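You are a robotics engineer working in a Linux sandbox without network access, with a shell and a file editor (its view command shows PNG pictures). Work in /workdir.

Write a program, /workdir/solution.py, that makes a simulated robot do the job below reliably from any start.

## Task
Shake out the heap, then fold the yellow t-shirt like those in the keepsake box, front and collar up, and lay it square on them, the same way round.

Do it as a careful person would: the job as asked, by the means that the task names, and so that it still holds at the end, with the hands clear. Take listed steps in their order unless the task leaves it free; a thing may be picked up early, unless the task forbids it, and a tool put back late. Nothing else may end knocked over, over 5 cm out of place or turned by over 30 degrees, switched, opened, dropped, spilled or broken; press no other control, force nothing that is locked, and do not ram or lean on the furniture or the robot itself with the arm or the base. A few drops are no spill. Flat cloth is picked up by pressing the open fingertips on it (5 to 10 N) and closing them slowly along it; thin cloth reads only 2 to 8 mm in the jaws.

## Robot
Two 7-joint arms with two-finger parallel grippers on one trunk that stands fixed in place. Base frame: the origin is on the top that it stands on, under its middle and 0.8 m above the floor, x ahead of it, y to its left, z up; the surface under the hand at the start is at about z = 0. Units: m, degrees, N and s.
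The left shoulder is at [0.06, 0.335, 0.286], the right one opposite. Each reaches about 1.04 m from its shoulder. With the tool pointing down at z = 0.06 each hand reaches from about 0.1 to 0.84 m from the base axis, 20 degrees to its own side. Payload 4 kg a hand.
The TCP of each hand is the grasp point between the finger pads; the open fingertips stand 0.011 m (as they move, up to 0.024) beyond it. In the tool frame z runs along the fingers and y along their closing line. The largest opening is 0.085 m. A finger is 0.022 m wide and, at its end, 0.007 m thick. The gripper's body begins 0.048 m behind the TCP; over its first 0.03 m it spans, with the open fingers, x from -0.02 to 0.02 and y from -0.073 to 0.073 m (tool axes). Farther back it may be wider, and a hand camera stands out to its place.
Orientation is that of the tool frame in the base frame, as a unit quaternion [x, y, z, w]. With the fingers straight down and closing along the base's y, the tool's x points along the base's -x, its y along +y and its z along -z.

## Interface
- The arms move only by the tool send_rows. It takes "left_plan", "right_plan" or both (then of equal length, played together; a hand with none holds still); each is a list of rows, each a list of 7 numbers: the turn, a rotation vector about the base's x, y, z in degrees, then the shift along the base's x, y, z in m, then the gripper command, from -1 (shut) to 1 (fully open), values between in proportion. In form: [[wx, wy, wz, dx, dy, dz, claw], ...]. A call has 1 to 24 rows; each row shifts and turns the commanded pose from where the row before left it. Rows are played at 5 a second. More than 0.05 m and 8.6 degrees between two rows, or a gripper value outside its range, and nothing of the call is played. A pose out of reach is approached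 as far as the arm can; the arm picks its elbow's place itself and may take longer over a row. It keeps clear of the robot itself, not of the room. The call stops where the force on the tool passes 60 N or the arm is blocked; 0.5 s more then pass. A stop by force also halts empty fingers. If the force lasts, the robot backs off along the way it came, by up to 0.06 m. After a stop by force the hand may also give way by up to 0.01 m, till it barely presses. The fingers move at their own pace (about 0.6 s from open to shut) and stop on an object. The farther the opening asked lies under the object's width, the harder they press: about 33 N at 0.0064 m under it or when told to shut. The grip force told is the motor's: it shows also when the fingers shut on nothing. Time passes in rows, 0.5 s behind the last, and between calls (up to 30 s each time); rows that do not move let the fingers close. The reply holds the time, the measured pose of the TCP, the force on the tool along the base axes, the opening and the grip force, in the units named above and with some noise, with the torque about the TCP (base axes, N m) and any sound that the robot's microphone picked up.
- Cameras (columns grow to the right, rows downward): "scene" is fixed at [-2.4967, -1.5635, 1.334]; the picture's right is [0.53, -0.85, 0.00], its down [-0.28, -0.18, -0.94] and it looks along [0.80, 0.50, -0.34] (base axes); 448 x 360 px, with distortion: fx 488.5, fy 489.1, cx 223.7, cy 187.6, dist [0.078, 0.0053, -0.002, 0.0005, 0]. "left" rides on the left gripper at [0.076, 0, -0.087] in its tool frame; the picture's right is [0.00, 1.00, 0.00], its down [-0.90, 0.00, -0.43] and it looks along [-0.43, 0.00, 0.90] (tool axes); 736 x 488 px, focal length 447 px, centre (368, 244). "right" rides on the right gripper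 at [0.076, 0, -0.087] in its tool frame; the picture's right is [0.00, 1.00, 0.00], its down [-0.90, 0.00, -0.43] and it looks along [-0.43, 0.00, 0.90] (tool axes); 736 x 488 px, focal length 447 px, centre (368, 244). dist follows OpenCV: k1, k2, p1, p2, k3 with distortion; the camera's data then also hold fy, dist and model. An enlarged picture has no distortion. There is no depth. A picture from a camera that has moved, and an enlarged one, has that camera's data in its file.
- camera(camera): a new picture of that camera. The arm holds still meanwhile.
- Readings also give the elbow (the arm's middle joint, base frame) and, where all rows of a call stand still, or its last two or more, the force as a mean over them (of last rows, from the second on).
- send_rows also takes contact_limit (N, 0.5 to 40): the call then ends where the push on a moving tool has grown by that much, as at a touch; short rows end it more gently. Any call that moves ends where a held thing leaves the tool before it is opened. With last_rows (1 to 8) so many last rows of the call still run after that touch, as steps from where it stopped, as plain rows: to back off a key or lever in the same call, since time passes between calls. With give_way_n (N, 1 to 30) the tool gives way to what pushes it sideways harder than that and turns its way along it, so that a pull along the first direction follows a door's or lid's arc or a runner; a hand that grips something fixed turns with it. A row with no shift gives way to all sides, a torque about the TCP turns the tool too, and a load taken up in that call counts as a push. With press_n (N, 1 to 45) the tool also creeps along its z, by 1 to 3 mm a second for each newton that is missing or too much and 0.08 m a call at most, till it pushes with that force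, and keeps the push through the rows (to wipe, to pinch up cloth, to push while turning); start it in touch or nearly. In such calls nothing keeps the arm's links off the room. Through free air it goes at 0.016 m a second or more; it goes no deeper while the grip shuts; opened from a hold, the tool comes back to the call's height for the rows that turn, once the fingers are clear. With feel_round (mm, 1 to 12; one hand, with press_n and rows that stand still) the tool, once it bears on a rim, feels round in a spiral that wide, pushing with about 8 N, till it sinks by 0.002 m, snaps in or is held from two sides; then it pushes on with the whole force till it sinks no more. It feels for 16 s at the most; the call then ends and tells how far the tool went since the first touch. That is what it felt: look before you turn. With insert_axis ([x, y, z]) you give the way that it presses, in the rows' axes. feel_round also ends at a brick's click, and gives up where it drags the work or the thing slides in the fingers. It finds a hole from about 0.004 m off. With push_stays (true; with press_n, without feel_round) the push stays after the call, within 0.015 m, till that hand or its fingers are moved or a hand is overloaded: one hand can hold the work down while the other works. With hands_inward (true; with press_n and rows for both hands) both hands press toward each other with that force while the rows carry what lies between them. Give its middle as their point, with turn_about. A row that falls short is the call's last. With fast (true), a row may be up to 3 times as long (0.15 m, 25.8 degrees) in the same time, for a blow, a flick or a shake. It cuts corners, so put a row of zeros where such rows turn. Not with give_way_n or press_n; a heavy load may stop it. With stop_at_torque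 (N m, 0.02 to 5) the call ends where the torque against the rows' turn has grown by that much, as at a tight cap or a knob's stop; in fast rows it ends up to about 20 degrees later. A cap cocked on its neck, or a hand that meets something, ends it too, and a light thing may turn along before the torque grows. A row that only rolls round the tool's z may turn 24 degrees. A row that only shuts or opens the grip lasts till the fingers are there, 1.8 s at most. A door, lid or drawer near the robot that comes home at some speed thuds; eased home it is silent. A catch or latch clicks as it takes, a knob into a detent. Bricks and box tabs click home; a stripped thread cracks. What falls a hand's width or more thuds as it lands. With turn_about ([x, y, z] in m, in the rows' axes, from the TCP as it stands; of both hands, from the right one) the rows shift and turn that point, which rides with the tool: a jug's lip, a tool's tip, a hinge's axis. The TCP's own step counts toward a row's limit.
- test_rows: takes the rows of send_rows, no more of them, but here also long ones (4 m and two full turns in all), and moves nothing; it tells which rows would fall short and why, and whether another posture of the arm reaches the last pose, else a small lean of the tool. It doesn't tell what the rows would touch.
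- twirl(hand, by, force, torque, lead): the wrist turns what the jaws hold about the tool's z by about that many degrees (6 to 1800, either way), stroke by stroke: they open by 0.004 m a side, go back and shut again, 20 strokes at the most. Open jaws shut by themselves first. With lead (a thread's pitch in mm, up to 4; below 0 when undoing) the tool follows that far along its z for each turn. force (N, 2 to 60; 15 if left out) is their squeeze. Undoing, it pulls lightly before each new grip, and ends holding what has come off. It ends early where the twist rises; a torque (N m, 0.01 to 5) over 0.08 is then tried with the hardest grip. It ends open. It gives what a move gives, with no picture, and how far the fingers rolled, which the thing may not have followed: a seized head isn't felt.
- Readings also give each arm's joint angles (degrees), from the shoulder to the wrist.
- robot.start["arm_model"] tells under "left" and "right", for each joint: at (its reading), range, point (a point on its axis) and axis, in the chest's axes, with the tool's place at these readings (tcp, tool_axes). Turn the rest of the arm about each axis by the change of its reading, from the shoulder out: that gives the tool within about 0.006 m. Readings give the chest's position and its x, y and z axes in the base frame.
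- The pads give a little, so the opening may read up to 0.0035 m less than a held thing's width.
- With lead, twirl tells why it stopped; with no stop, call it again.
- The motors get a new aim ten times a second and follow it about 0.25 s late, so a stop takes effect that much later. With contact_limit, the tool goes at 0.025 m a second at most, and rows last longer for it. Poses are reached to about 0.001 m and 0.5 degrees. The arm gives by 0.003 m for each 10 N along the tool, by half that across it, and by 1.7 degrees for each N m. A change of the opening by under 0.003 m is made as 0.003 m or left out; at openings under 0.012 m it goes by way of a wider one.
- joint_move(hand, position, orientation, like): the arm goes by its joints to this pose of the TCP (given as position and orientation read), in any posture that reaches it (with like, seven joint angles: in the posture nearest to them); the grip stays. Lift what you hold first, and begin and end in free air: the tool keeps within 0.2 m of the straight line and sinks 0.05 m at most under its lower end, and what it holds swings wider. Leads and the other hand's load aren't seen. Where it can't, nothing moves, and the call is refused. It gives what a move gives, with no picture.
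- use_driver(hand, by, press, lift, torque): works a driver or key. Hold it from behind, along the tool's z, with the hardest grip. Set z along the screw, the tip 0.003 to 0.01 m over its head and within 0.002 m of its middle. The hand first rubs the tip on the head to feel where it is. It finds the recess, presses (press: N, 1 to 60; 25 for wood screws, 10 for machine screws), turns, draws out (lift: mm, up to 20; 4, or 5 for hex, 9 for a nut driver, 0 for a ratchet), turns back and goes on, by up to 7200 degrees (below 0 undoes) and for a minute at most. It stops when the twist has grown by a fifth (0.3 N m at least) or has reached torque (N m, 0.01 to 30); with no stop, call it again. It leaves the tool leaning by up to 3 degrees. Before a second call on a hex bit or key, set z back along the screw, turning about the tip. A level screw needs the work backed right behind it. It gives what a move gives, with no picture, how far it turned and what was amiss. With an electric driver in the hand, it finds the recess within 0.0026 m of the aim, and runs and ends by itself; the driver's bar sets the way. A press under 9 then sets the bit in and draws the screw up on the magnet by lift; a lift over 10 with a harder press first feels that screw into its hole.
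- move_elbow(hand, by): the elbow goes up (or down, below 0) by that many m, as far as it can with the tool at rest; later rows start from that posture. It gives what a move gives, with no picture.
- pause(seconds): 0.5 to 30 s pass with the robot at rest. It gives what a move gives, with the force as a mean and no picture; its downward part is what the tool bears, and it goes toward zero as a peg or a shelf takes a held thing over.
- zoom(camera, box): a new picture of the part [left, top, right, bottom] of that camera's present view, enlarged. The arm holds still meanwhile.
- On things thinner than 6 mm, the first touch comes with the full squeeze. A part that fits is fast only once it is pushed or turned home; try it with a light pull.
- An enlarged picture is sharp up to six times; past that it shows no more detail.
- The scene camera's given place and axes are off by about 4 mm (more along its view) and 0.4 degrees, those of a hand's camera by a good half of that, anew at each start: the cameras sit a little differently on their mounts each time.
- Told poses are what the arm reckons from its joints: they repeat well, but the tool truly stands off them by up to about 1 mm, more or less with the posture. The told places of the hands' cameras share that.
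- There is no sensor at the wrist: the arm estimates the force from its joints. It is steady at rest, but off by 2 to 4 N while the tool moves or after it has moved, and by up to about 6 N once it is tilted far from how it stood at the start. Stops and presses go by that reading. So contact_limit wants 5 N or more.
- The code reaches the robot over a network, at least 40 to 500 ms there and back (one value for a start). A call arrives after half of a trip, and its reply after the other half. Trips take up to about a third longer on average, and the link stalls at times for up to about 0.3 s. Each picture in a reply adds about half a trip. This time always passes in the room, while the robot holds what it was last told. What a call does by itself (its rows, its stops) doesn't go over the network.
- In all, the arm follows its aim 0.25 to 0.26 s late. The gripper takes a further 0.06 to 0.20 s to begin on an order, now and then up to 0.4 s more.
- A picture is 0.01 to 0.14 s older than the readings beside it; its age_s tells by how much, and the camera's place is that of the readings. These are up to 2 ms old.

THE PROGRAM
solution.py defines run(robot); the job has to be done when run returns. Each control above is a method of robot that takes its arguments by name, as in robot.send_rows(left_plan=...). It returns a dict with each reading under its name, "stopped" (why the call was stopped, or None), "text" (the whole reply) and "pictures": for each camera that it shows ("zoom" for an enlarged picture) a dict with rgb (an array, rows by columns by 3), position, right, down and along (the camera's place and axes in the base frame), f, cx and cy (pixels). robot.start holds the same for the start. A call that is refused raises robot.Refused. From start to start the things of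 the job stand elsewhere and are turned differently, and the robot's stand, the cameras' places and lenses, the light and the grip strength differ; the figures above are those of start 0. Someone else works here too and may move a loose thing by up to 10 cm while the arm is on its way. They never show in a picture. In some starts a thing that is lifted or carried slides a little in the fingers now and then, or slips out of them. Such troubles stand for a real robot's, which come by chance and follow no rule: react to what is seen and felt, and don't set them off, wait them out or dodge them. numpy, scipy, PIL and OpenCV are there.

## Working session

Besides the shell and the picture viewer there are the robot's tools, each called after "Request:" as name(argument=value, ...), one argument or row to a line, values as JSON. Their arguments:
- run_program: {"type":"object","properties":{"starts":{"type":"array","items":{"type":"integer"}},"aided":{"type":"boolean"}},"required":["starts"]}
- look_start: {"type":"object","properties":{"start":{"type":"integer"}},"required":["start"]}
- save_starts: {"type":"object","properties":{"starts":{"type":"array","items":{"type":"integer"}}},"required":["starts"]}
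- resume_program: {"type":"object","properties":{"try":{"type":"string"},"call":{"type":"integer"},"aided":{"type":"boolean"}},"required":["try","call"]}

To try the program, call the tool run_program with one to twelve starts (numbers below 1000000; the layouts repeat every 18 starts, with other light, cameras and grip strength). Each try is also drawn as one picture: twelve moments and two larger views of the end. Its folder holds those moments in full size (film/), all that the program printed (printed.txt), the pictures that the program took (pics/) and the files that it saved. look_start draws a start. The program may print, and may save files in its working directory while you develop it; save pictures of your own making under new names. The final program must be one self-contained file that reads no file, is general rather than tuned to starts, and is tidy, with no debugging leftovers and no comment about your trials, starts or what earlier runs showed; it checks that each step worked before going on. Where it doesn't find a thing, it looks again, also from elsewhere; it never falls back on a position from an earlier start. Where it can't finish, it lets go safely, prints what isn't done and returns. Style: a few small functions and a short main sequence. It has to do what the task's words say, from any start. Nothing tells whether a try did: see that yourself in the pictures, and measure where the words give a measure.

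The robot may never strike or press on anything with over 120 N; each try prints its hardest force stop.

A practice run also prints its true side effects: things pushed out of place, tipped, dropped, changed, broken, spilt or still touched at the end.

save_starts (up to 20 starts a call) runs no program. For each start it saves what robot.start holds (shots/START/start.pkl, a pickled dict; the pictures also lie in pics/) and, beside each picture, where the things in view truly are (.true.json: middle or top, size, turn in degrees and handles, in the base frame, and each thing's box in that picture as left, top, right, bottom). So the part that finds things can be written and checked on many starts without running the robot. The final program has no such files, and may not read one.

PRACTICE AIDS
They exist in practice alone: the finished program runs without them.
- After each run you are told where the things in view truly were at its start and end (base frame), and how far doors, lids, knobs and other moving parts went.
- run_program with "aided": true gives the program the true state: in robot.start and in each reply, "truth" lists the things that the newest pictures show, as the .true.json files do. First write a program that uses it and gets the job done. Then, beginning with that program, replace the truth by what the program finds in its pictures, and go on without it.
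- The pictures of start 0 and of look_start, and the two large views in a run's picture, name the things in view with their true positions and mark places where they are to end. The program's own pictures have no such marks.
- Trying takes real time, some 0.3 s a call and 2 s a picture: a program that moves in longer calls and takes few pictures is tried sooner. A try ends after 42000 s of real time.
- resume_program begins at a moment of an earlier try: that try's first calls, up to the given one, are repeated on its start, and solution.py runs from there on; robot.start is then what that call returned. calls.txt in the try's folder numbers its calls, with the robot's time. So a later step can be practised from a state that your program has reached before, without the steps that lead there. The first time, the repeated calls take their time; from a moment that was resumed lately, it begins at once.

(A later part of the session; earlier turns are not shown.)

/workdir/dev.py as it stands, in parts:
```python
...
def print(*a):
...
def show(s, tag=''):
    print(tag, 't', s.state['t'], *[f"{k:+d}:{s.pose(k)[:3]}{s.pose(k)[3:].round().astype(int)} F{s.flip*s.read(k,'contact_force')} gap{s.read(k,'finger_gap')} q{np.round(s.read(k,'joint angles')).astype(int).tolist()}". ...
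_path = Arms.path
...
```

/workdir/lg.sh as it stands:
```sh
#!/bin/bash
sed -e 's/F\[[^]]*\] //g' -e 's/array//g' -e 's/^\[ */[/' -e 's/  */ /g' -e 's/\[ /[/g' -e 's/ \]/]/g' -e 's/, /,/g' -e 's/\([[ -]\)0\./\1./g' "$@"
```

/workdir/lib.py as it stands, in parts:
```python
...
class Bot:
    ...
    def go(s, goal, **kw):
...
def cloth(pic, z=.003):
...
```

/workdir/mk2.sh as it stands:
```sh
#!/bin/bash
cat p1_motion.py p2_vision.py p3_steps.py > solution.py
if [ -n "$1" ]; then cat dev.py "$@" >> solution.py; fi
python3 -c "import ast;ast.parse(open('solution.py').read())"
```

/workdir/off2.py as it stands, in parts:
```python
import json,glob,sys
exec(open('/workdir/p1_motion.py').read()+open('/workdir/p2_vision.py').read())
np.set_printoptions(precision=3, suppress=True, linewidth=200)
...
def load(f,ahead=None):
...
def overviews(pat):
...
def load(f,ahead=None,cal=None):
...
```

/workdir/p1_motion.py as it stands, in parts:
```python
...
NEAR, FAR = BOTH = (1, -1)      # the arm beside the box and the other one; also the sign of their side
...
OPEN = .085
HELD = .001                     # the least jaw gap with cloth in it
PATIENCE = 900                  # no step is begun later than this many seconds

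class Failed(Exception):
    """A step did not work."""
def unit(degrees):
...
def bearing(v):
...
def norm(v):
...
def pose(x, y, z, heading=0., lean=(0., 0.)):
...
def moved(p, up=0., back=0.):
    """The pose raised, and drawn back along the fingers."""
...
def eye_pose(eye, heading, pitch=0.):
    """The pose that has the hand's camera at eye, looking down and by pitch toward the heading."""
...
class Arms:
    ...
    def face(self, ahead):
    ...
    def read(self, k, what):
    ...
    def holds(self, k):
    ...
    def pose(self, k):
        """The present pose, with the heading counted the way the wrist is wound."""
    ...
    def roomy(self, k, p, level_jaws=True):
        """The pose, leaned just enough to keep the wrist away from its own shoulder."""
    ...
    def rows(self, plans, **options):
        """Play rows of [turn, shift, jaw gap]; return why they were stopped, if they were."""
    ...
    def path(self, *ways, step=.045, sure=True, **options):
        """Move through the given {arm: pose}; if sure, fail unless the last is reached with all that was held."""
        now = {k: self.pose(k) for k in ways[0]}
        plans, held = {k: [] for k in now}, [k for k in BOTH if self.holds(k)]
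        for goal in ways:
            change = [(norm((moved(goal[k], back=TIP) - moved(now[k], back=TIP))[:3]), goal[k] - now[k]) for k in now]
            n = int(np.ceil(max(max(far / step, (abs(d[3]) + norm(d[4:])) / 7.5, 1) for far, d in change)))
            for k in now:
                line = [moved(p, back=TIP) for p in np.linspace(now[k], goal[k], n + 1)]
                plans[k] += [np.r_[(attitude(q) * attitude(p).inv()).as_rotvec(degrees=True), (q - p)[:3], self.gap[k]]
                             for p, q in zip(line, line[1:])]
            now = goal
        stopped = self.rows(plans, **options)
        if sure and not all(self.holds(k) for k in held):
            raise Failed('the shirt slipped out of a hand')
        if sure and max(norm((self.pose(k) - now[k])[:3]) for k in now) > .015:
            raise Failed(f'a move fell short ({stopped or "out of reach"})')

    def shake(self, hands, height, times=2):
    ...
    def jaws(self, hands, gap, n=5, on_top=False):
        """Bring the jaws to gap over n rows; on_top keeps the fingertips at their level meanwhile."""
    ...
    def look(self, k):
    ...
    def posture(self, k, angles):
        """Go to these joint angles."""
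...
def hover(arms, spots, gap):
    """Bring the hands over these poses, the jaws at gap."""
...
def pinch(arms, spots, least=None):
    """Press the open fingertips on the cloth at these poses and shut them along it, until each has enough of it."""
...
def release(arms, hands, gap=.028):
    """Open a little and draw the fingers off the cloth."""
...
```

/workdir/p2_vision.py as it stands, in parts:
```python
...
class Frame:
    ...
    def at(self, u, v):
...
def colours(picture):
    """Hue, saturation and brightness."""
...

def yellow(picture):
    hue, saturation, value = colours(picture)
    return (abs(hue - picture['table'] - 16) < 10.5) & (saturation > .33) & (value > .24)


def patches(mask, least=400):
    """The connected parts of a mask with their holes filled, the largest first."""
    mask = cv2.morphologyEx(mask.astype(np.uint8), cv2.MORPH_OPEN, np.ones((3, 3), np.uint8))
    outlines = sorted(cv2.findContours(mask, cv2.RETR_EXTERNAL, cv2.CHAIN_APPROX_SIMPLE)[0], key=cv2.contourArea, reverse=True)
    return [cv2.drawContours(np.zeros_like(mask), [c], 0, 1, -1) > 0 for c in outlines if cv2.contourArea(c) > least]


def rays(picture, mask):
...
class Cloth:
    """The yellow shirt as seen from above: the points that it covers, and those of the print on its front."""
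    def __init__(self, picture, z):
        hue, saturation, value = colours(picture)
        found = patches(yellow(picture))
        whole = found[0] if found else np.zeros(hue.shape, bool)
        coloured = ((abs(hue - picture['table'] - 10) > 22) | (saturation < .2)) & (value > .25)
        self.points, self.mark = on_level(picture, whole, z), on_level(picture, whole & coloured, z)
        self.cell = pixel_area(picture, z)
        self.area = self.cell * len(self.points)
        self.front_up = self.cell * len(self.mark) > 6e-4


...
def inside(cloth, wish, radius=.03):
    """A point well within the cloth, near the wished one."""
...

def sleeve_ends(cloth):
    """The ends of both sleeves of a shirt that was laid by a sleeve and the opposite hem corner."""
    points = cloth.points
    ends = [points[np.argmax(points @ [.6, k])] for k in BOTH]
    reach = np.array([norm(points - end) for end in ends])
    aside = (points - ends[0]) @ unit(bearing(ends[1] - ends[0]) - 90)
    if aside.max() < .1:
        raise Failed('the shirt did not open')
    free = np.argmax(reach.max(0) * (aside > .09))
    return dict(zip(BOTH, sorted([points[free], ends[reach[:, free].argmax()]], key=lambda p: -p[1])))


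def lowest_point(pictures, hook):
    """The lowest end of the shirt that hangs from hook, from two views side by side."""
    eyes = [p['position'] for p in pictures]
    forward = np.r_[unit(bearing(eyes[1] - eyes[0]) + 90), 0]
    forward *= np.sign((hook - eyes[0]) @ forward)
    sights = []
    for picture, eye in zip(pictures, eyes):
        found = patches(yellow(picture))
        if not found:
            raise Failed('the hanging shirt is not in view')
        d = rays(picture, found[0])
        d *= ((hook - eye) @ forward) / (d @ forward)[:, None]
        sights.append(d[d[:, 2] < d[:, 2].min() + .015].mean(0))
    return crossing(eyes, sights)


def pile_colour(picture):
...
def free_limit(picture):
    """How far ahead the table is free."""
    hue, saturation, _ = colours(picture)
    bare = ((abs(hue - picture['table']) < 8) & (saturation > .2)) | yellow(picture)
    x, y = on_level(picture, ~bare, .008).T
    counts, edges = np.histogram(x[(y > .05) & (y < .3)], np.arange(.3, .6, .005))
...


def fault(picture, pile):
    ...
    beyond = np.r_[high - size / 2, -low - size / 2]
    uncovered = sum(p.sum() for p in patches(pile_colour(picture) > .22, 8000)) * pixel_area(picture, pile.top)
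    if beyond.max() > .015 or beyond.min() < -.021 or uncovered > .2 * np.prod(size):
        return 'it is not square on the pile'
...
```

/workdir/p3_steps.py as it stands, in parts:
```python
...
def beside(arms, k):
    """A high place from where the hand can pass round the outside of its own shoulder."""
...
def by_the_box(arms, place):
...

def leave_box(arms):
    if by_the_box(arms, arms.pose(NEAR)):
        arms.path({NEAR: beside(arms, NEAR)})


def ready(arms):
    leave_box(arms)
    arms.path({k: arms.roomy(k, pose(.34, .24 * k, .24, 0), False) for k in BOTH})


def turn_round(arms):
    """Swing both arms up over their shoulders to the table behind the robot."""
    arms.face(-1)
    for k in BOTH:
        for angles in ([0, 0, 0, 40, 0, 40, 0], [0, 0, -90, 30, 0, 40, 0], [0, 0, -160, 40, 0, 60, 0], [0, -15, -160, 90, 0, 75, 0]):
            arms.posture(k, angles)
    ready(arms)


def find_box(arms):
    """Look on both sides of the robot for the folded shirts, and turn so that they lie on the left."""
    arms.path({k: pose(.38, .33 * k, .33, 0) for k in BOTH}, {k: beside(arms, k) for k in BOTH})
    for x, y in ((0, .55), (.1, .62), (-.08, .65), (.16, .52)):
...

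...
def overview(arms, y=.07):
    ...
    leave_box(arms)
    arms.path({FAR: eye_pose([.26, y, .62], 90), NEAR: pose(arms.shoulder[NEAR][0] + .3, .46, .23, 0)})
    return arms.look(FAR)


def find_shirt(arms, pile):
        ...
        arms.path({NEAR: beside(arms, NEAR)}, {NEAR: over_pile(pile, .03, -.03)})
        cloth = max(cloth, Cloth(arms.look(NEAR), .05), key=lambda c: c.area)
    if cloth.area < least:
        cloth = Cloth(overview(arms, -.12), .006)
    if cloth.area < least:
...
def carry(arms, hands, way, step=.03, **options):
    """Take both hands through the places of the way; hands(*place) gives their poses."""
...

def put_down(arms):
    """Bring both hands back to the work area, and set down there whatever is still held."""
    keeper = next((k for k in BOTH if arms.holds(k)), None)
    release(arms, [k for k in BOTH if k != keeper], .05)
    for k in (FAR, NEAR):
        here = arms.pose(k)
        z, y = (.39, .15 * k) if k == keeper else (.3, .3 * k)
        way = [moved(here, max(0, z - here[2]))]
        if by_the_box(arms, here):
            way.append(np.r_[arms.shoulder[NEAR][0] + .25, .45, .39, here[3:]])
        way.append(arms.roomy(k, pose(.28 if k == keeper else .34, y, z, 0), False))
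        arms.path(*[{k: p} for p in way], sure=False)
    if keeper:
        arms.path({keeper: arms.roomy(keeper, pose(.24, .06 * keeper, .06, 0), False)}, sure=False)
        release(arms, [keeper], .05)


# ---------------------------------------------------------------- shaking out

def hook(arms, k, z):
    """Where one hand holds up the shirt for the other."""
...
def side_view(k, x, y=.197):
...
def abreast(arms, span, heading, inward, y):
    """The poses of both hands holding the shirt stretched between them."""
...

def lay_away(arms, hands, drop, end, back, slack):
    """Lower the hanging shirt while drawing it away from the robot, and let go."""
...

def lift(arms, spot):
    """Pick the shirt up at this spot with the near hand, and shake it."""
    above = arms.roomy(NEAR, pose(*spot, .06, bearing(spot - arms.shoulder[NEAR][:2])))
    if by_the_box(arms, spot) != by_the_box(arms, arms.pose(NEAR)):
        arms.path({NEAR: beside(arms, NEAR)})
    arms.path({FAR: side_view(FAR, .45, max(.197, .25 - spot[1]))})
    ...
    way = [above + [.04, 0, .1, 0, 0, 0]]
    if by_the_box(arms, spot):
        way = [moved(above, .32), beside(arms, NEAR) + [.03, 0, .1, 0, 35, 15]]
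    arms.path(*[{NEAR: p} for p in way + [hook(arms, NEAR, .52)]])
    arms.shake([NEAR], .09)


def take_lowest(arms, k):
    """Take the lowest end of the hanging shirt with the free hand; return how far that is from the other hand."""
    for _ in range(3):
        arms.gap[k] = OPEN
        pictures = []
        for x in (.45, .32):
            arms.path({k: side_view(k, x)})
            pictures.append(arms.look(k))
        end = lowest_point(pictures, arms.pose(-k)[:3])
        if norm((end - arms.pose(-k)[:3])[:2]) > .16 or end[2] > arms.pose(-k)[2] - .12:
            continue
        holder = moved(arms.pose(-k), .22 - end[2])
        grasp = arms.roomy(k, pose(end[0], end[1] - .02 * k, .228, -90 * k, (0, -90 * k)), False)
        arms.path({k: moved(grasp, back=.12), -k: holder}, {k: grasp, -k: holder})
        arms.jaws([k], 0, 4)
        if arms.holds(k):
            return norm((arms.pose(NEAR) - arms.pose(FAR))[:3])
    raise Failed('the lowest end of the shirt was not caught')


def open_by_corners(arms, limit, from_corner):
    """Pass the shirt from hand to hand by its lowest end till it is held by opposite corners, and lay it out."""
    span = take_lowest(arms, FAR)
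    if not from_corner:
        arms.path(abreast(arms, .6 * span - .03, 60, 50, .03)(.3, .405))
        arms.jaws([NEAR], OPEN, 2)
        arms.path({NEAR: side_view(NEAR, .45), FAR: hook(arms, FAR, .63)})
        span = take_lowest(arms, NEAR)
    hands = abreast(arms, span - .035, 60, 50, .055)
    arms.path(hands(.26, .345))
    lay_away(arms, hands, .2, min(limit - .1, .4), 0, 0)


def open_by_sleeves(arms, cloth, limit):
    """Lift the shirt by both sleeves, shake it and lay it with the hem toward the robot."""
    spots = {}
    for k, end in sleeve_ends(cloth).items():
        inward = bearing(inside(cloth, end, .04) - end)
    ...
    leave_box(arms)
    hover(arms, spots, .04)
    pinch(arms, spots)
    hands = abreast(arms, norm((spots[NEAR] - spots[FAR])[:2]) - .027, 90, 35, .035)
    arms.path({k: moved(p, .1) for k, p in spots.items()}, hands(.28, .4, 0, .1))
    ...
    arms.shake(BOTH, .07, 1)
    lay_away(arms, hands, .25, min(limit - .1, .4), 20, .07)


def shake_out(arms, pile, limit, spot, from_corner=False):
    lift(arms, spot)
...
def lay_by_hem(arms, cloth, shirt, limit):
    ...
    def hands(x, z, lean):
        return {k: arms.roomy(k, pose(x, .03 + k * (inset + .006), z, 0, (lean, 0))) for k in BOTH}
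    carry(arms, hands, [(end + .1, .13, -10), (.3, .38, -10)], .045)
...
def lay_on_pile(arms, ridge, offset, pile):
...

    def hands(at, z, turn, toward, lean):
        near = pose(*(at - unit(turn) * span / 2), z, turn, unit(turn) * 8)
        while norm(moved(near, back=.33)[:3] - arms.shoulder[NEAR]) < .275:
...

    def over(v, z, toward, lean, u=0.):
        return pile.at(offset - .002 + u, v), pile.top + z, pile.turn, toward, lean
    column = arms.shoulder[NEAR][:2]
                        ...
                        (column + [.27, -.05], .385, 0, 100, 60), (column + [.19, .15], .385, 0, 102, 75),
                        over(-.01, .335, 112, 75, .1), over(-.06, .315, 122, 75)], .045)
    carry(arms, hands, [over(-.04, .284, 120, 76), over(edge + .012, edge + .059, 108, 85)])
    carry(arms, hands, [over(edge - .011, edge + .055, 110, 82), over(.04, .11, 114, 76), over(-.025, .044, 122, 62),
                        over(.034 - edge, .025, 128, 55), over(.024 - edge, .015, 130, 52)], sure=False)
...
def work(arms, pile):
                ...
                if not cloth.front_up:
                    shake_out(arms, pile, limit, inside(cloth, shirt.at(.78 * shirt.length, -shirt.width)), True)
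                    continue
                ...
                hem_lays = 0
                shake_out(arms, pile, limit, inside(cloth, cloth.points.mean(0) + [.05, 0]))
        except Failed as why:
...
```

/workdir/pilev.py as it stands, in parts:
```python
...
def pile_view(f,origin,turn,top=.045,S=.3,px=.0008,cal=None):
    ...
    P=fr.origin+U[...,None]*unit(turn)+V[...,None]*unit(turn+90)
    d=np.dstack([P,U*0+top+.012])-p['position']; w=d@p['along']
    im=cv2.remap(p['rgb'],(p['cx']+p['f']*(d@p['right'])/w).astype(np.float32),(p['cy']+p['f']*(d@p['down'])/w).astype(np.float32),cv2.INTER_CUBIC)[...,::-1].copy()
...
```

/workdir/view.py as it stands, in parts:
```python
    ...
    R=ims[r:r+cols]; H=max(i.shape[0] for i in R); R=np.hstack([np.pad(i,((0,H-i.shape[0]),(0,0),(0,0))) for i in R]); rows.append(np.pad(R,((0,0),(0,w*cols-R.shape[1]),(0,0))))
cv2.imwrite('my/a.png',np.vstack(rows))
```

```bash
cd /workdir && python3 - <<'E'
import re
s=open('p2_vision.py').read()
s=s.replace("""    return (abs(hue - picture['table'] - 16) < 10.5) & (saturation > .33) & (value > .24)
""","""    found = (abs(hue - picture['table'] - 16) < 10.5) & (saturation > .33) & (value > .24)
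    return found & (saturation > .65 * np.median(np.r_[0, saturation[found]]))
""")
s=s.replace("bare = ((abs(hue - picture['table']) < 8) & (saturation > .2)) | yellow(picture)","bare = (abs(hue - picture['table'] - 11) < 15) & (saturation > .2)")
a=s.index('def sleeve_ends'); b=s.index('def lowest_point')
s=s[:a]+'''def sleeve_ends(cloth):
    """The ends of both sleeves of a shirt that was laid by a sleeve and the opposite hem corner.

    The deepest bay on the side away from the fold is the armpit between the free sleeve and that hem corner.
    """
    points = cloth.points[::5]
    hull = cv2.convexHull(points.astype(np.float32))[:, 0]
    ends = [hull[np.argmax(hull @ [-.5, k])] for k in BOTH]
    aside = (hull - ends[0]) @ unit(bearing(ends[1] - ends[0]) + 90)
    if aside.max() < .1:
        raise Failed('the shirt did not open')

    def bay(i):
        depth = max(norm(points - p).min() for p in np.linspace(hull[i - 1], hull[i], 12))
        return depth * (max(aside[i - 1], aside[i]) > .08), i - (aside[i - 1] > aside[i])
    cuff = hull[max(map(bay, range(len(hull))))[1]]
    other = max(ends, key=lambda end: norm(end - cuff))
    cuff = max(hull[norm(hull - cuff) < .05], key=lambda p: norm(p - other))
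    return dict(zip(BOTH, sorted([cuff, other], key=lambda p: -p[1])))


'''+s[b:]
s=s.replace("""        found = patches(yellow(picture))
        if not found:
            raise Failed('the hanging shirt is not in view')
        d = rays(picture, found[0])
""","""        found = [patch for patch in patches(yellow(picture)) if patch[0].any() and patch[40].any()]
        if not found:
            return None
        d = rays(picture, found[0])
""")
s=s.replace('''"""The lowest end of the shirt that hangs from hook, from two views side by side."""''','''"""The lowest end of the shirt that hangs from hook, if it shows in these two views side by side."""''')
s=s.replace("patches(pile_colour(picture) > .22, 8000)","patches(pile_colour(picture) > .22, 1500)").replace("uncovered > .2 *","uncovered > .09 *")
open('p2_vision.py','w').write(s)
E
python3 - <<'E'
exec(open('off2.py').read())
print([round(free_limit(load(overviews(d)[0])),3) for d in sorted(glob.glob('runs/02[56]_start*'))])
fs=['runs/026_start0/pics/051_right.png']+[overviews('runs/026_start%d'%s)[2] for s in (10,13,3,14,7)]+[overviews('runs/026_start%d'%s)[i] for s,i in ((3,4),(10,-1),(13,-1),(7,5))]
old=[f for d in sorted(glob.glob('runs/007_start*')) for f in sorted(glob.glob(d+'/pics/*_[lr]*.png')) if json.load(open(f[:-4]+'.json'))['position'][2]>.5 and json.load(open(f[:-4]+'.json'))['along'][2]<-.9 and '000_' not in f]
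last={}
for f in old: last[f.split('/')[1]]=f
ims=[]
for f in fs+list(last.values()):
    c=Cloth(load(f),.006); c.points=c.points*[-1,1]+[.6,0]
    im=np.zeros((260,150,3),np.uint8); px=lambda p:np.c_[(p[:,0]-.1)/.002,(.32-p[:,1])/.002].astype(int).clip(0,[149,259])
    q=px(c.points); im[q[:,1],q[:,0]]=(0,200,200)
    try:
        for e in px(np.array(list(sleeve_ends(c).values()))): cv2.circle(im,tuple(map(int,e)),5,(0,0,255),-1)
    except Failed as e: print(f,e)
    cv2.putText(im,f[5:17],(2,12),0,.4,(255,255,255)); ims.append(im)
ims+=[ims[0]*0]*(-len(ims)%8)
cv2.imwrite('my/a.png',np.vstack([np.hstack(ims[i:i+8]) for i in range(0,len(ims),8)]))
exec(open('pilev.py').read())
pile_view('runs/026_start0/pics/113_left.png',(.076,.515),.18,.047,cal='runs/026_start0/pics/006_left.png')
pile_view('runs/026_start10/pics/114_left.png',(.03,.575),1.18,.043,cal='runs/026_start10/pics/006_left.png')
E
```

```text
[np.float64(0.485), np.float64(0.44), np.float64(0.445), np.float64(0.54), np.float64(0.44), np.float64(0.54), np.float64(0.485), np.float64(0.54), np.float64(0.445), np.float64(0.44), np.float64(0.445)]
runs/026_start0/pics/113_left.png u+9 +5 v+3 +4 fill0.88 mk+3
runs/026_start10/pics/114_left.png u+5 +19 v+6 +4 fill0.87 mk+2
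```

View /workdir/my/a.png

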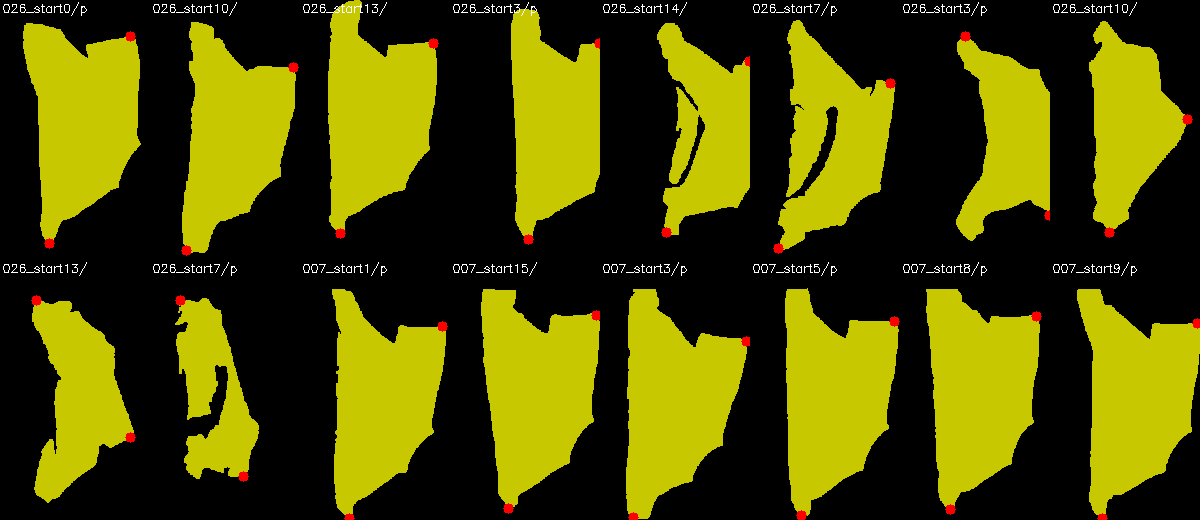

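```bash
cd /workdir && python3 - <<'E'
exec(open('off2.py').read())
ims=[]
for s,i in ((7,2),(14,2),(10,2),(3,2)):
    f=overviews('runs/026_start%d'%s)[i]; p=load(f,cal=overviews('runs/026_start%d'%s)[0]); h,sa,v=colours(p)
    m=patches(cv2.morphologyEx(yellow(p).astype(np.uint8),cv2.MORPH_CLOSE,np.ones((15,15),np.uint8)))[0].astype(np.uint8)
    core=cv2.erode(m,np.ones((5,5),np.uint8))>0; ring=(cv2.dilate(m,np.ones((51,51),np.uint8))>0)&~(cv2.dilate(m,np.ones((7,7),np.uint8))>0)
    im=np.zeros((280,300,3),np.uint8)
    for mk,ch in ((core,1),(ring,2)):
        H=np.histogram2d(1-sa[mk],h[mk]-p['table'],[70,75],[[0.1,.8],[-10,27.5]])[0]
        im[...,ch]=cv2.resize(np.clip(np.log1p(H)*45,0,255).astype(np.uint8),(300,280),interpolation=cv2.INTER_NEAREST)
    for d in (0,5,10): cv2.line(im,(int((d+10)*8),0),(int((d+10)*8),280),(255,100,0),1)
    for d in (.4,.6,.8): cv2.line(im,(0,int((.9-d)*400)),(300,int((.9-d)*400)),(255,100,0),1)
    cv2.putText(im,'%d tab %.0f'%(s,p['table']),(2,12),0,.45,(255,255,255)); ims.append(im)
cv2.imwrite('my/a.png',np.hstack(ims))
E
```

```text
(no output)
```

View /workdir/my/a.png

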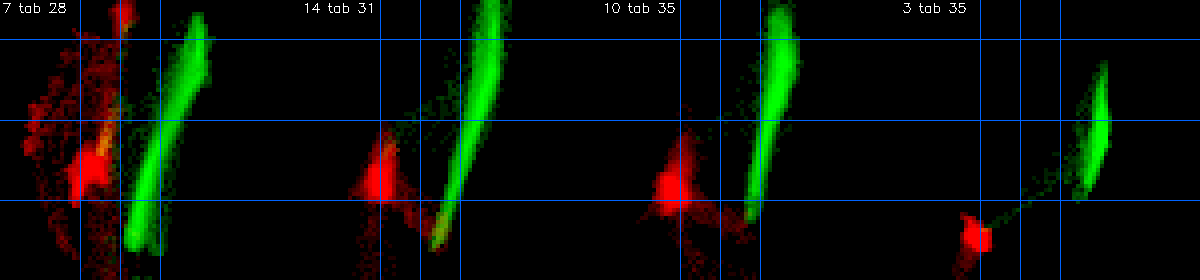

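```bash
cd /workdir && python3 - <<'E'
s=open('p2_vision.py').read()
a=s.index('def yellow'); b=s.index('def patches')
s=s[:a]+'''def yellow(picture):
    """What is yellower than the table, and either deep in colour or in full light."""
    hue, saturation, value = colours(picture)
    hue = hue - picture['table']
    found = (hue > 2.2 + 6.5 * saturation) & (hue < 26.5) & (saturation > .26) & (value > .24)
    deep, bright = (np.median(np.r_[0, channel[found & (saturation > .4)]]) for channel in (saturation, value))
    return found & ((saturation > max(.33, .65 * deep)) | (value > 1.05 * bright))


'''+s[b:]
open('p2_vision.py','w').write(s)

s=open('p1_motion.py').read()
s=s.replace("""PATIENCE = 900 ""","""HOME = {1: [10, 15, 0, 95, 0, 70, -10], -1: [0, -15, -160, 90, 0, 75, 0]}     # joint angles, by the way the robot faces
PATIENCE = 900 """)
s=s.replace("""        stopped = self.rows(plans, **options)
        if sure and not all""","""        stopped = self.rows(plans, **options)
        for k in now:
            if self.read(k, 'elbow')[2] < .27:
                self.state.update(self.robot.move_elbow(hand=self.name[k], by=.15))
        if sure and not all""")
open('p1_motion.py','w').write(s)

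s=open('p3_steps.py').read()
def sub(a,b,n=1):
    global s
    assert s.count(a)>=1,a
    s=s.replace(a,b)
def cut(a,b,new):
    global s
    i=s.index(a); j=s.index(b); s=s[:i]+new+s[j:]
cut('def ready','def find_box','''def ready(arms):
    """Take up the posture that every step begins from: elbows high, and no joint near its end."""
    leave_box(arms)
    arms.path({k: pose(arms.shoulder[k][0] + .39, .27 * k, .28, 0) for k in BOTH}, sure=False)
    for k in BOTH:
        arms.posture(k, HOME[arms.ahead])


def turn_round(arms):
    """Swing both arms up over their shoulders to the table behind the robot."""
    arms.face(-1)
    for k in BOTH:
        for angles in ([0, 0, 0, 40, 0, 40, 0], [0, 0, -90, 30, 0, 40, 0], [0, 0, -160, 40, 0, 60, 0], HOME[-1]):
            arms.posture(k, angles)


''')
sub("""    arms.path({FAR: eye_pose([.26, y, .62], 90), NEAR: pose(arms.shoulder[NEAR][0] + .3, .46, .23, 0)})
    return arms.look(FAR)
""","""    arms.path({FAR: eye_pose([.26, y, .62], 90), NEAR: pose(arms.shoulder[NEAR][0] + .36, .46, .23, 0)})
    picture = arms.look(FAR)
    ready(arms)
    return picture
""")
cut('def put_down','# ---------------------------------------------------------------- shaking','''def put_down(arms):
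    """Bring both hands back to the work area, and trail out on the table whatever is still held."""
    keeper = next((k for k in BOTH if arms.holds(k)), None)
    release(arms, [k for k in BOTH if k != keeper], .05)
    for k in sorted(BOTH, key=lambda k: (k == keeper, k)):
        here = arms.pose(k)
        way = [moved(here, max(0, (.39 if k == keeper else .3) - here[2]))]
        if by_the_box(arms, here):
            way.append(np.r_[arms.shoulder[NEAR][0] + .25, .45, .39, here[3:]])
        way.append(pose(.28, .07 - .12 * k, .39, 0) if k == keeper else pose(.34, .42 * k, .3, 0))
        arms.path(*[{k: arms.roomy(k, p, False)} for p in way], sure=False)
    if keeper:
        arms.path({keeper: arms.roomy(keeper, pose(.26, .07 + .12 * keeper, .04, 0), False)}, sure=False)
        release(arms, [keeper], .05)


''')
cut('def lay_away','def lift','''def lay(arms, hands, start, drop, way, back=0., slack=0.):
    """Lower the hanging shirt at start while drawing it away from the robot (way 1) or toward it (-1), and let go."""
    end = start + way * (drop - .02)
    carry(arms, hands, [(start, drop + .012), (end - way * .55 * drop, .6 * drop - .018),
                        (end - way * .03, .042, back, slack), (end, .017, back, slack)], .035)
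    release(arms, BOTH)


''')
sub('''"""Pick the shirt up at this spot with the near hand, and shake it."""''','''"""Pick the shirt up at this spot with the near hand."""''')
sub("""    arms.path(*[{NEAR: p} for p in way + [hook(arms, NEAR, .52)]])
    arms.shake([NEAR], .09)
""","""    arms.path(*[{NEAR: p} for p in way + [hook(arms, NEAR, .53)]])
""")
cut('def take_lowest','def open_by_sleeves','''def take_lowest(arms, k):
    """Shake the hanging shirt and take its lowest end with the free hand k; return how far apart the hands then are."""
    for height in (.53, .44, .61, .53):
        arms.gap[k] = OPEN
        arms.path({k: side_view(k, .45), -k: hook(arms, -k, height)})
        arms.shake([-k], .09)
        pictures = []
        for x in (.45, .32):
            arms.path({k: side_view(k, x)})
            pictures.append(arms.look(k))
        end = lowest_point(pictures, arms.pose(-k)[:3])
        if end is None or norm((end - arms.pose(-k)[:3])[:2]) > .14 or not .12 < height - end[2] < .48:
            continue
        holder = moved(arms.pose(-k), .22 - end[2])
        grasp = arms.roomy(k, pose(end[0], end[1] - .02 * k, .228, -90 * k, (0, -90 * k)), False)
        arms.path({k: moved(grasp, back=.12), -k: holder}, {k: grasp, -k: holder})
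        arms.jaws([k], 0, 4)
        if arms.holds(k):
            return norm((arms.pose(NEAR) - arms.pose(FAR))[:3])
    raise Failed('the lowest end of the shirt was not caught')


def open_by_corners(arms, pile, limit):
    """Pass the shirt from hand to hand by its lowest end till it is held by opposite corners, and lay it out."""
    for k in (FAR, NEAR, FAR, NEAR):
        span = take_lowest(arms, k)
        if span > 1.86 * pile.length:
            hands = abreast(arms, span - .035, 60, 50, .06)
            start = min(limit - .07, .41)
            arms.path(hands(start - .04, .345))
            return lay(arms, hands, start, .2, -1)
        arms.path(abreast(arms, .6 * span - .03, 60, 50, .03)(.3, .405))
        arms.jaws([-k], OPEN, 2)
    raise Failed('the shirt stayed tangled')


''')
sub("""    leave_box(arms)
    hover(arms, spots, .04)
    pinch(arms, spots)
    hands = abreast(arms, norm((spots[NEAR] - spots[FAR])[:2]) - .027, 90, 35, .035)""","""    hover(arms, spots, .04)
    pinch(arms, spots)
    hands = abreast(arms, norm((spots[NEAR] - spots[FAR])[:2]) - .027, 90, 35, .06)""")
sub("lay_away(arms, hands, .25, min(limit - .1, .4), 20, .07)","lay(arms, hands, min(limit - .33, .17), .25, 1, 20, .07)")
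sub("def shake_out(arms, pile, limit, spot, from_corner=False):","def shake_out(arms, pile, limit, spot):")
sub("open_by_corners(arms, limit, from_corner)","open_by_corners(arms, pile, limit)")
sub("-shirt.width)), True)","-shirt.width)))")
sub("    ready(arms)\n    hover","    hover")
sub("pose(x, .03 + k * (inset + .006)","pose(x, .045 + k * (inset + .006)")
sub("inside(cloth, cloth.points.mean(0) + [.05, 0])","inside(cloth, np.minimum(cloth.points.mean(0) + [.05, 0], [limit - .12, 1]))")
sub("""    if by_the_box(arms, spot) != by_the_box(arms, arms.pose(NEAR)):
        arms.path({NEAR: beside(arms, NEAR)})""","""    if by_the_box(arms, spot):
        arms.path({NEAR: beside(arms, NEAR)})""")
sub("""        cloth = max(cloth, Cloth(arms.look(NEAR), .05), key=lambda c: c.area)
""","""        cloth = max(cloth, Cloth(arms.look(NEAR), .05), key=lambda c: c.area)
        ready(arms)
""")
# pile lay: less far toward the collar, and a wider bottom
sub("pile.at(offset - .002 + u, v)","pile.at(offset - .009 + u, v)")
sub("""    def hands(at, z, turn, toward, lean):
        near = pose(*(at - unit(turn) * span / 2), z, turn, unit(turn) * 8)""","""    def hands(at, z, turn, toward, lean, tilt=0.):
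        near = pose(*(at - unit(turn) * span / 2), z + tilt, turn, unit(turn) * 8)""")
sub("""    def over(v, z, toward, lean, u=0.):
        return pile.at(offset - .009 + u, v), pile.top + z, pile.turn, toward, lean""","""    def over(v, z, toward, lean, tilt=0., u=0.):
        return pile.at(offset - .009 + u, v), pile.top + z, pile.turn, toward, lean, tilt""")
sub("over(-.01, .335, 112, 75, .1)","over(-.01, .335, 112, 75, u=.1)")
sub("over(edge + .012, edge + .059, 108, 85)","over(edge + .011, edge + .057, 108, 85, .009)")
sub("over(edge - .011, edge + .055, 110, 82), over(.04, .11, 114, 76)","over(edge - .012, edge + .053, 110, 82, .009), over(.04, .109, 114, 76, .006)")
open('p3_steps.py','w').write(s)
E
grep -n "ready(arms)" p3_steps.py; python3 - <<'E'
exec(open('pilev.py').read())
pile_view('runs/026_start0/pics/113_left.png',(.076,.515),.18,.047,cal='runs/026_start0/pics/006_left.png')
pile_view('runs/026_start10/pics/114_left.png',(.03,.575),1.18,.043,cal='runs/026_start10/pics/006_left.png')
ims=[]
for s in (7,14):
  for f in overviews('runs/026_start%d'%s)[2:5]:
    p=load(f,cal=overviews('runs/026_start%d'%s)[0]); im=p['rgb'][...,::-1].copy()
    cv2.drawContours(im,cv2.findContours(patches(yellow(p))[0].astype(np.uint8),0,1)[0],-1,(255,0,0),2); ims.append(cv2.resize(im[20:,200:600],(200,234)))
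cv2.imwrite('my/a.png',np.hstack(ims))
E
cat d1.py
```

```text
19:def ready(arms):
44:    ready(arms)
85:    ready(arms)
96:        ready(arms)
runs/026_start0/pics/113_left.png u+9 +5 v+3 +4 fill0.88 mk+3
runs/026_start10/pics/114_left.png u+5 +19 v+6 +4 fill0.86 mk+2
DRY = True
class Frame:
    def __init__(s, origin, turn, width=0., length=0., top=0.):
        s.origin, s.turn, s.width, s.length, s.top = np.array(origin, float), turn, width, length, top
    def at(s, u, v): return s.origin + unit(s.turn) * u + unit(s.turn + 90) * v
Arms.holds = lambda s, k: True
_p2 = Arms.path
def _p3(s, *ways, **kw):
    _path0 = [{k: np.r_[p[:2], max(p[2], .065 if p[0] < .2 else .01), p[3:]] for k, p in w.items()} for w in ways]
    for w in _path0: _p2(s, w, **kw)
Arms.path = _p3
def pinch(arms, spots, gap, least=None):
    print('PINCH', spots)
    arms.path({k: np.r_[p[:2] + .3 * (arms.pose(k) - p)[:2], .14, p[3:]] for k, p in spots.items()}, spots); arms.jaws(spots, 0, 2)
def run(robot):
    arms = Arms(robot); A = robot.start['left_position'][1] > .3; show(arms, 'start')
    arms.path({k: pose(.38, .33 * k, .33, 0) for k in BOTH}, {k: beside(arms, k) for k in BOTH}, {k: eye_pose([0, .55 * k, .5], 0) for k in BOTH})
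    for k in BOTH: arms.look(k)
    arms.path({k: beside(arms, k) for k in BOTH}); ready(arms)
    if not A: turn_round(arms)
    overview(arms)
    bx = .028 if A else -.022
    pile = Frame([bx, .57], 1, .18, .2, .045)
    ready(arms); arms.path({NEAR: beside(arms, NEAR)})
    for side in (-.07, .07):
        arms.path({NEAR: pile_view(pile, side)}); arms.look(NEAR)
    arms.path({NEAR: beside(arms, NEAR)}); ready(arms)
    limit = bx + .44
    print('HEM'); lay_by_hem(arms, Frame([limit - .295, .03], 0, .285), limit)
    overview(arms); ready(arms)
    print('HALF'); fold_in_half(arms, Frame([limit - .35, .03], 0, .285), .19, limit)
    ready(arms)
    print('PILE'); lay_on_pile(arms, Frame([min(limit - .19, .28) - .025, .06 if A else .16], 0, .285, .195), .178, pile)
    arms.look(NEAR); arms.path({NEAR: beside(arms, NEAR)}); ready(arms)
```

View /workdir/my/a.png

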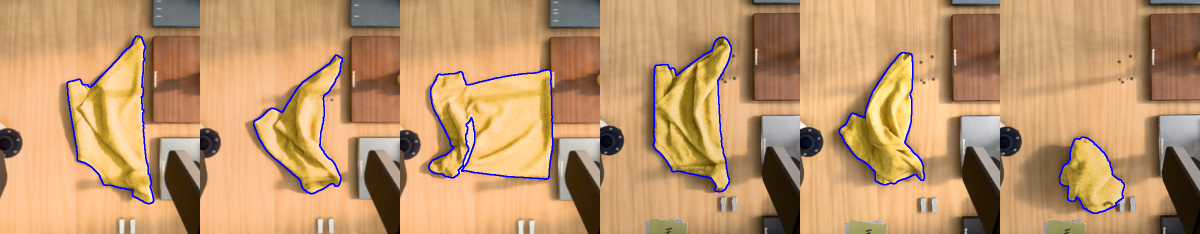

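```bash
cd /workdir && cat > d0.py <<'E'
PATIENCE = 300
_fault = fault
def fault(*a):
    _fault(*a)
E
python3 - <<'E'
s=open('dev.py').read()
s=s.replace("gap{s.read(k,'finger_gap')} q","gap{s.read(k,'finger_gap')} e{s.read(k,'elbow')[2]:.2f} q")
open('dev.py','w').write(s)
E
cat > sumr.sh <<'E'
#!/bin/bash
# sumr.sh RUN : compact story of each start
for d in runs/$1_start*; do echo "=== ${d#runs/} $(grep -o 'e0\.[0-9]*' $d/log.txt | sort | head -1)"; ./lg.sh $d/log.txt | grep -E '>>|FAILED|again|Not done|folded on' | grep -vE '>> (inside|near_edge|lowest_point \[|jaws \.0|find_box|free_limit|sleeve_ends)' | sed -E 's/^\[[0-9]*\] //; s/>> //; s/\(-?1,0?([.0-9]*),[-.0-9]*\)/\1/g; s/jaws 0 //; s/\] None/]/; s/(take_lowest .[0-9]{3})[0-9]*/\1/; s/take_lowest/span/; s/ t [0-9.]* \+1.*//; s/find_hem/hem/; s/measure_pile/pile/' | cut -c1-150 | tr '\n' ' '; echo; done
E
chmod +x sumr.sh; ./mk2.sh d0.py; python3 -m pyflakes solution.py 2>/dev/null | head; python3 -c "
import solution; print(solution.PATIENCE, solution.HOME)"; rm -f log.txt
```

```text
300 {1: [10, 15, 0, 95, 0, 70, -10], -1: [0, -15, -160, 90, 0, 75, 0]}
```

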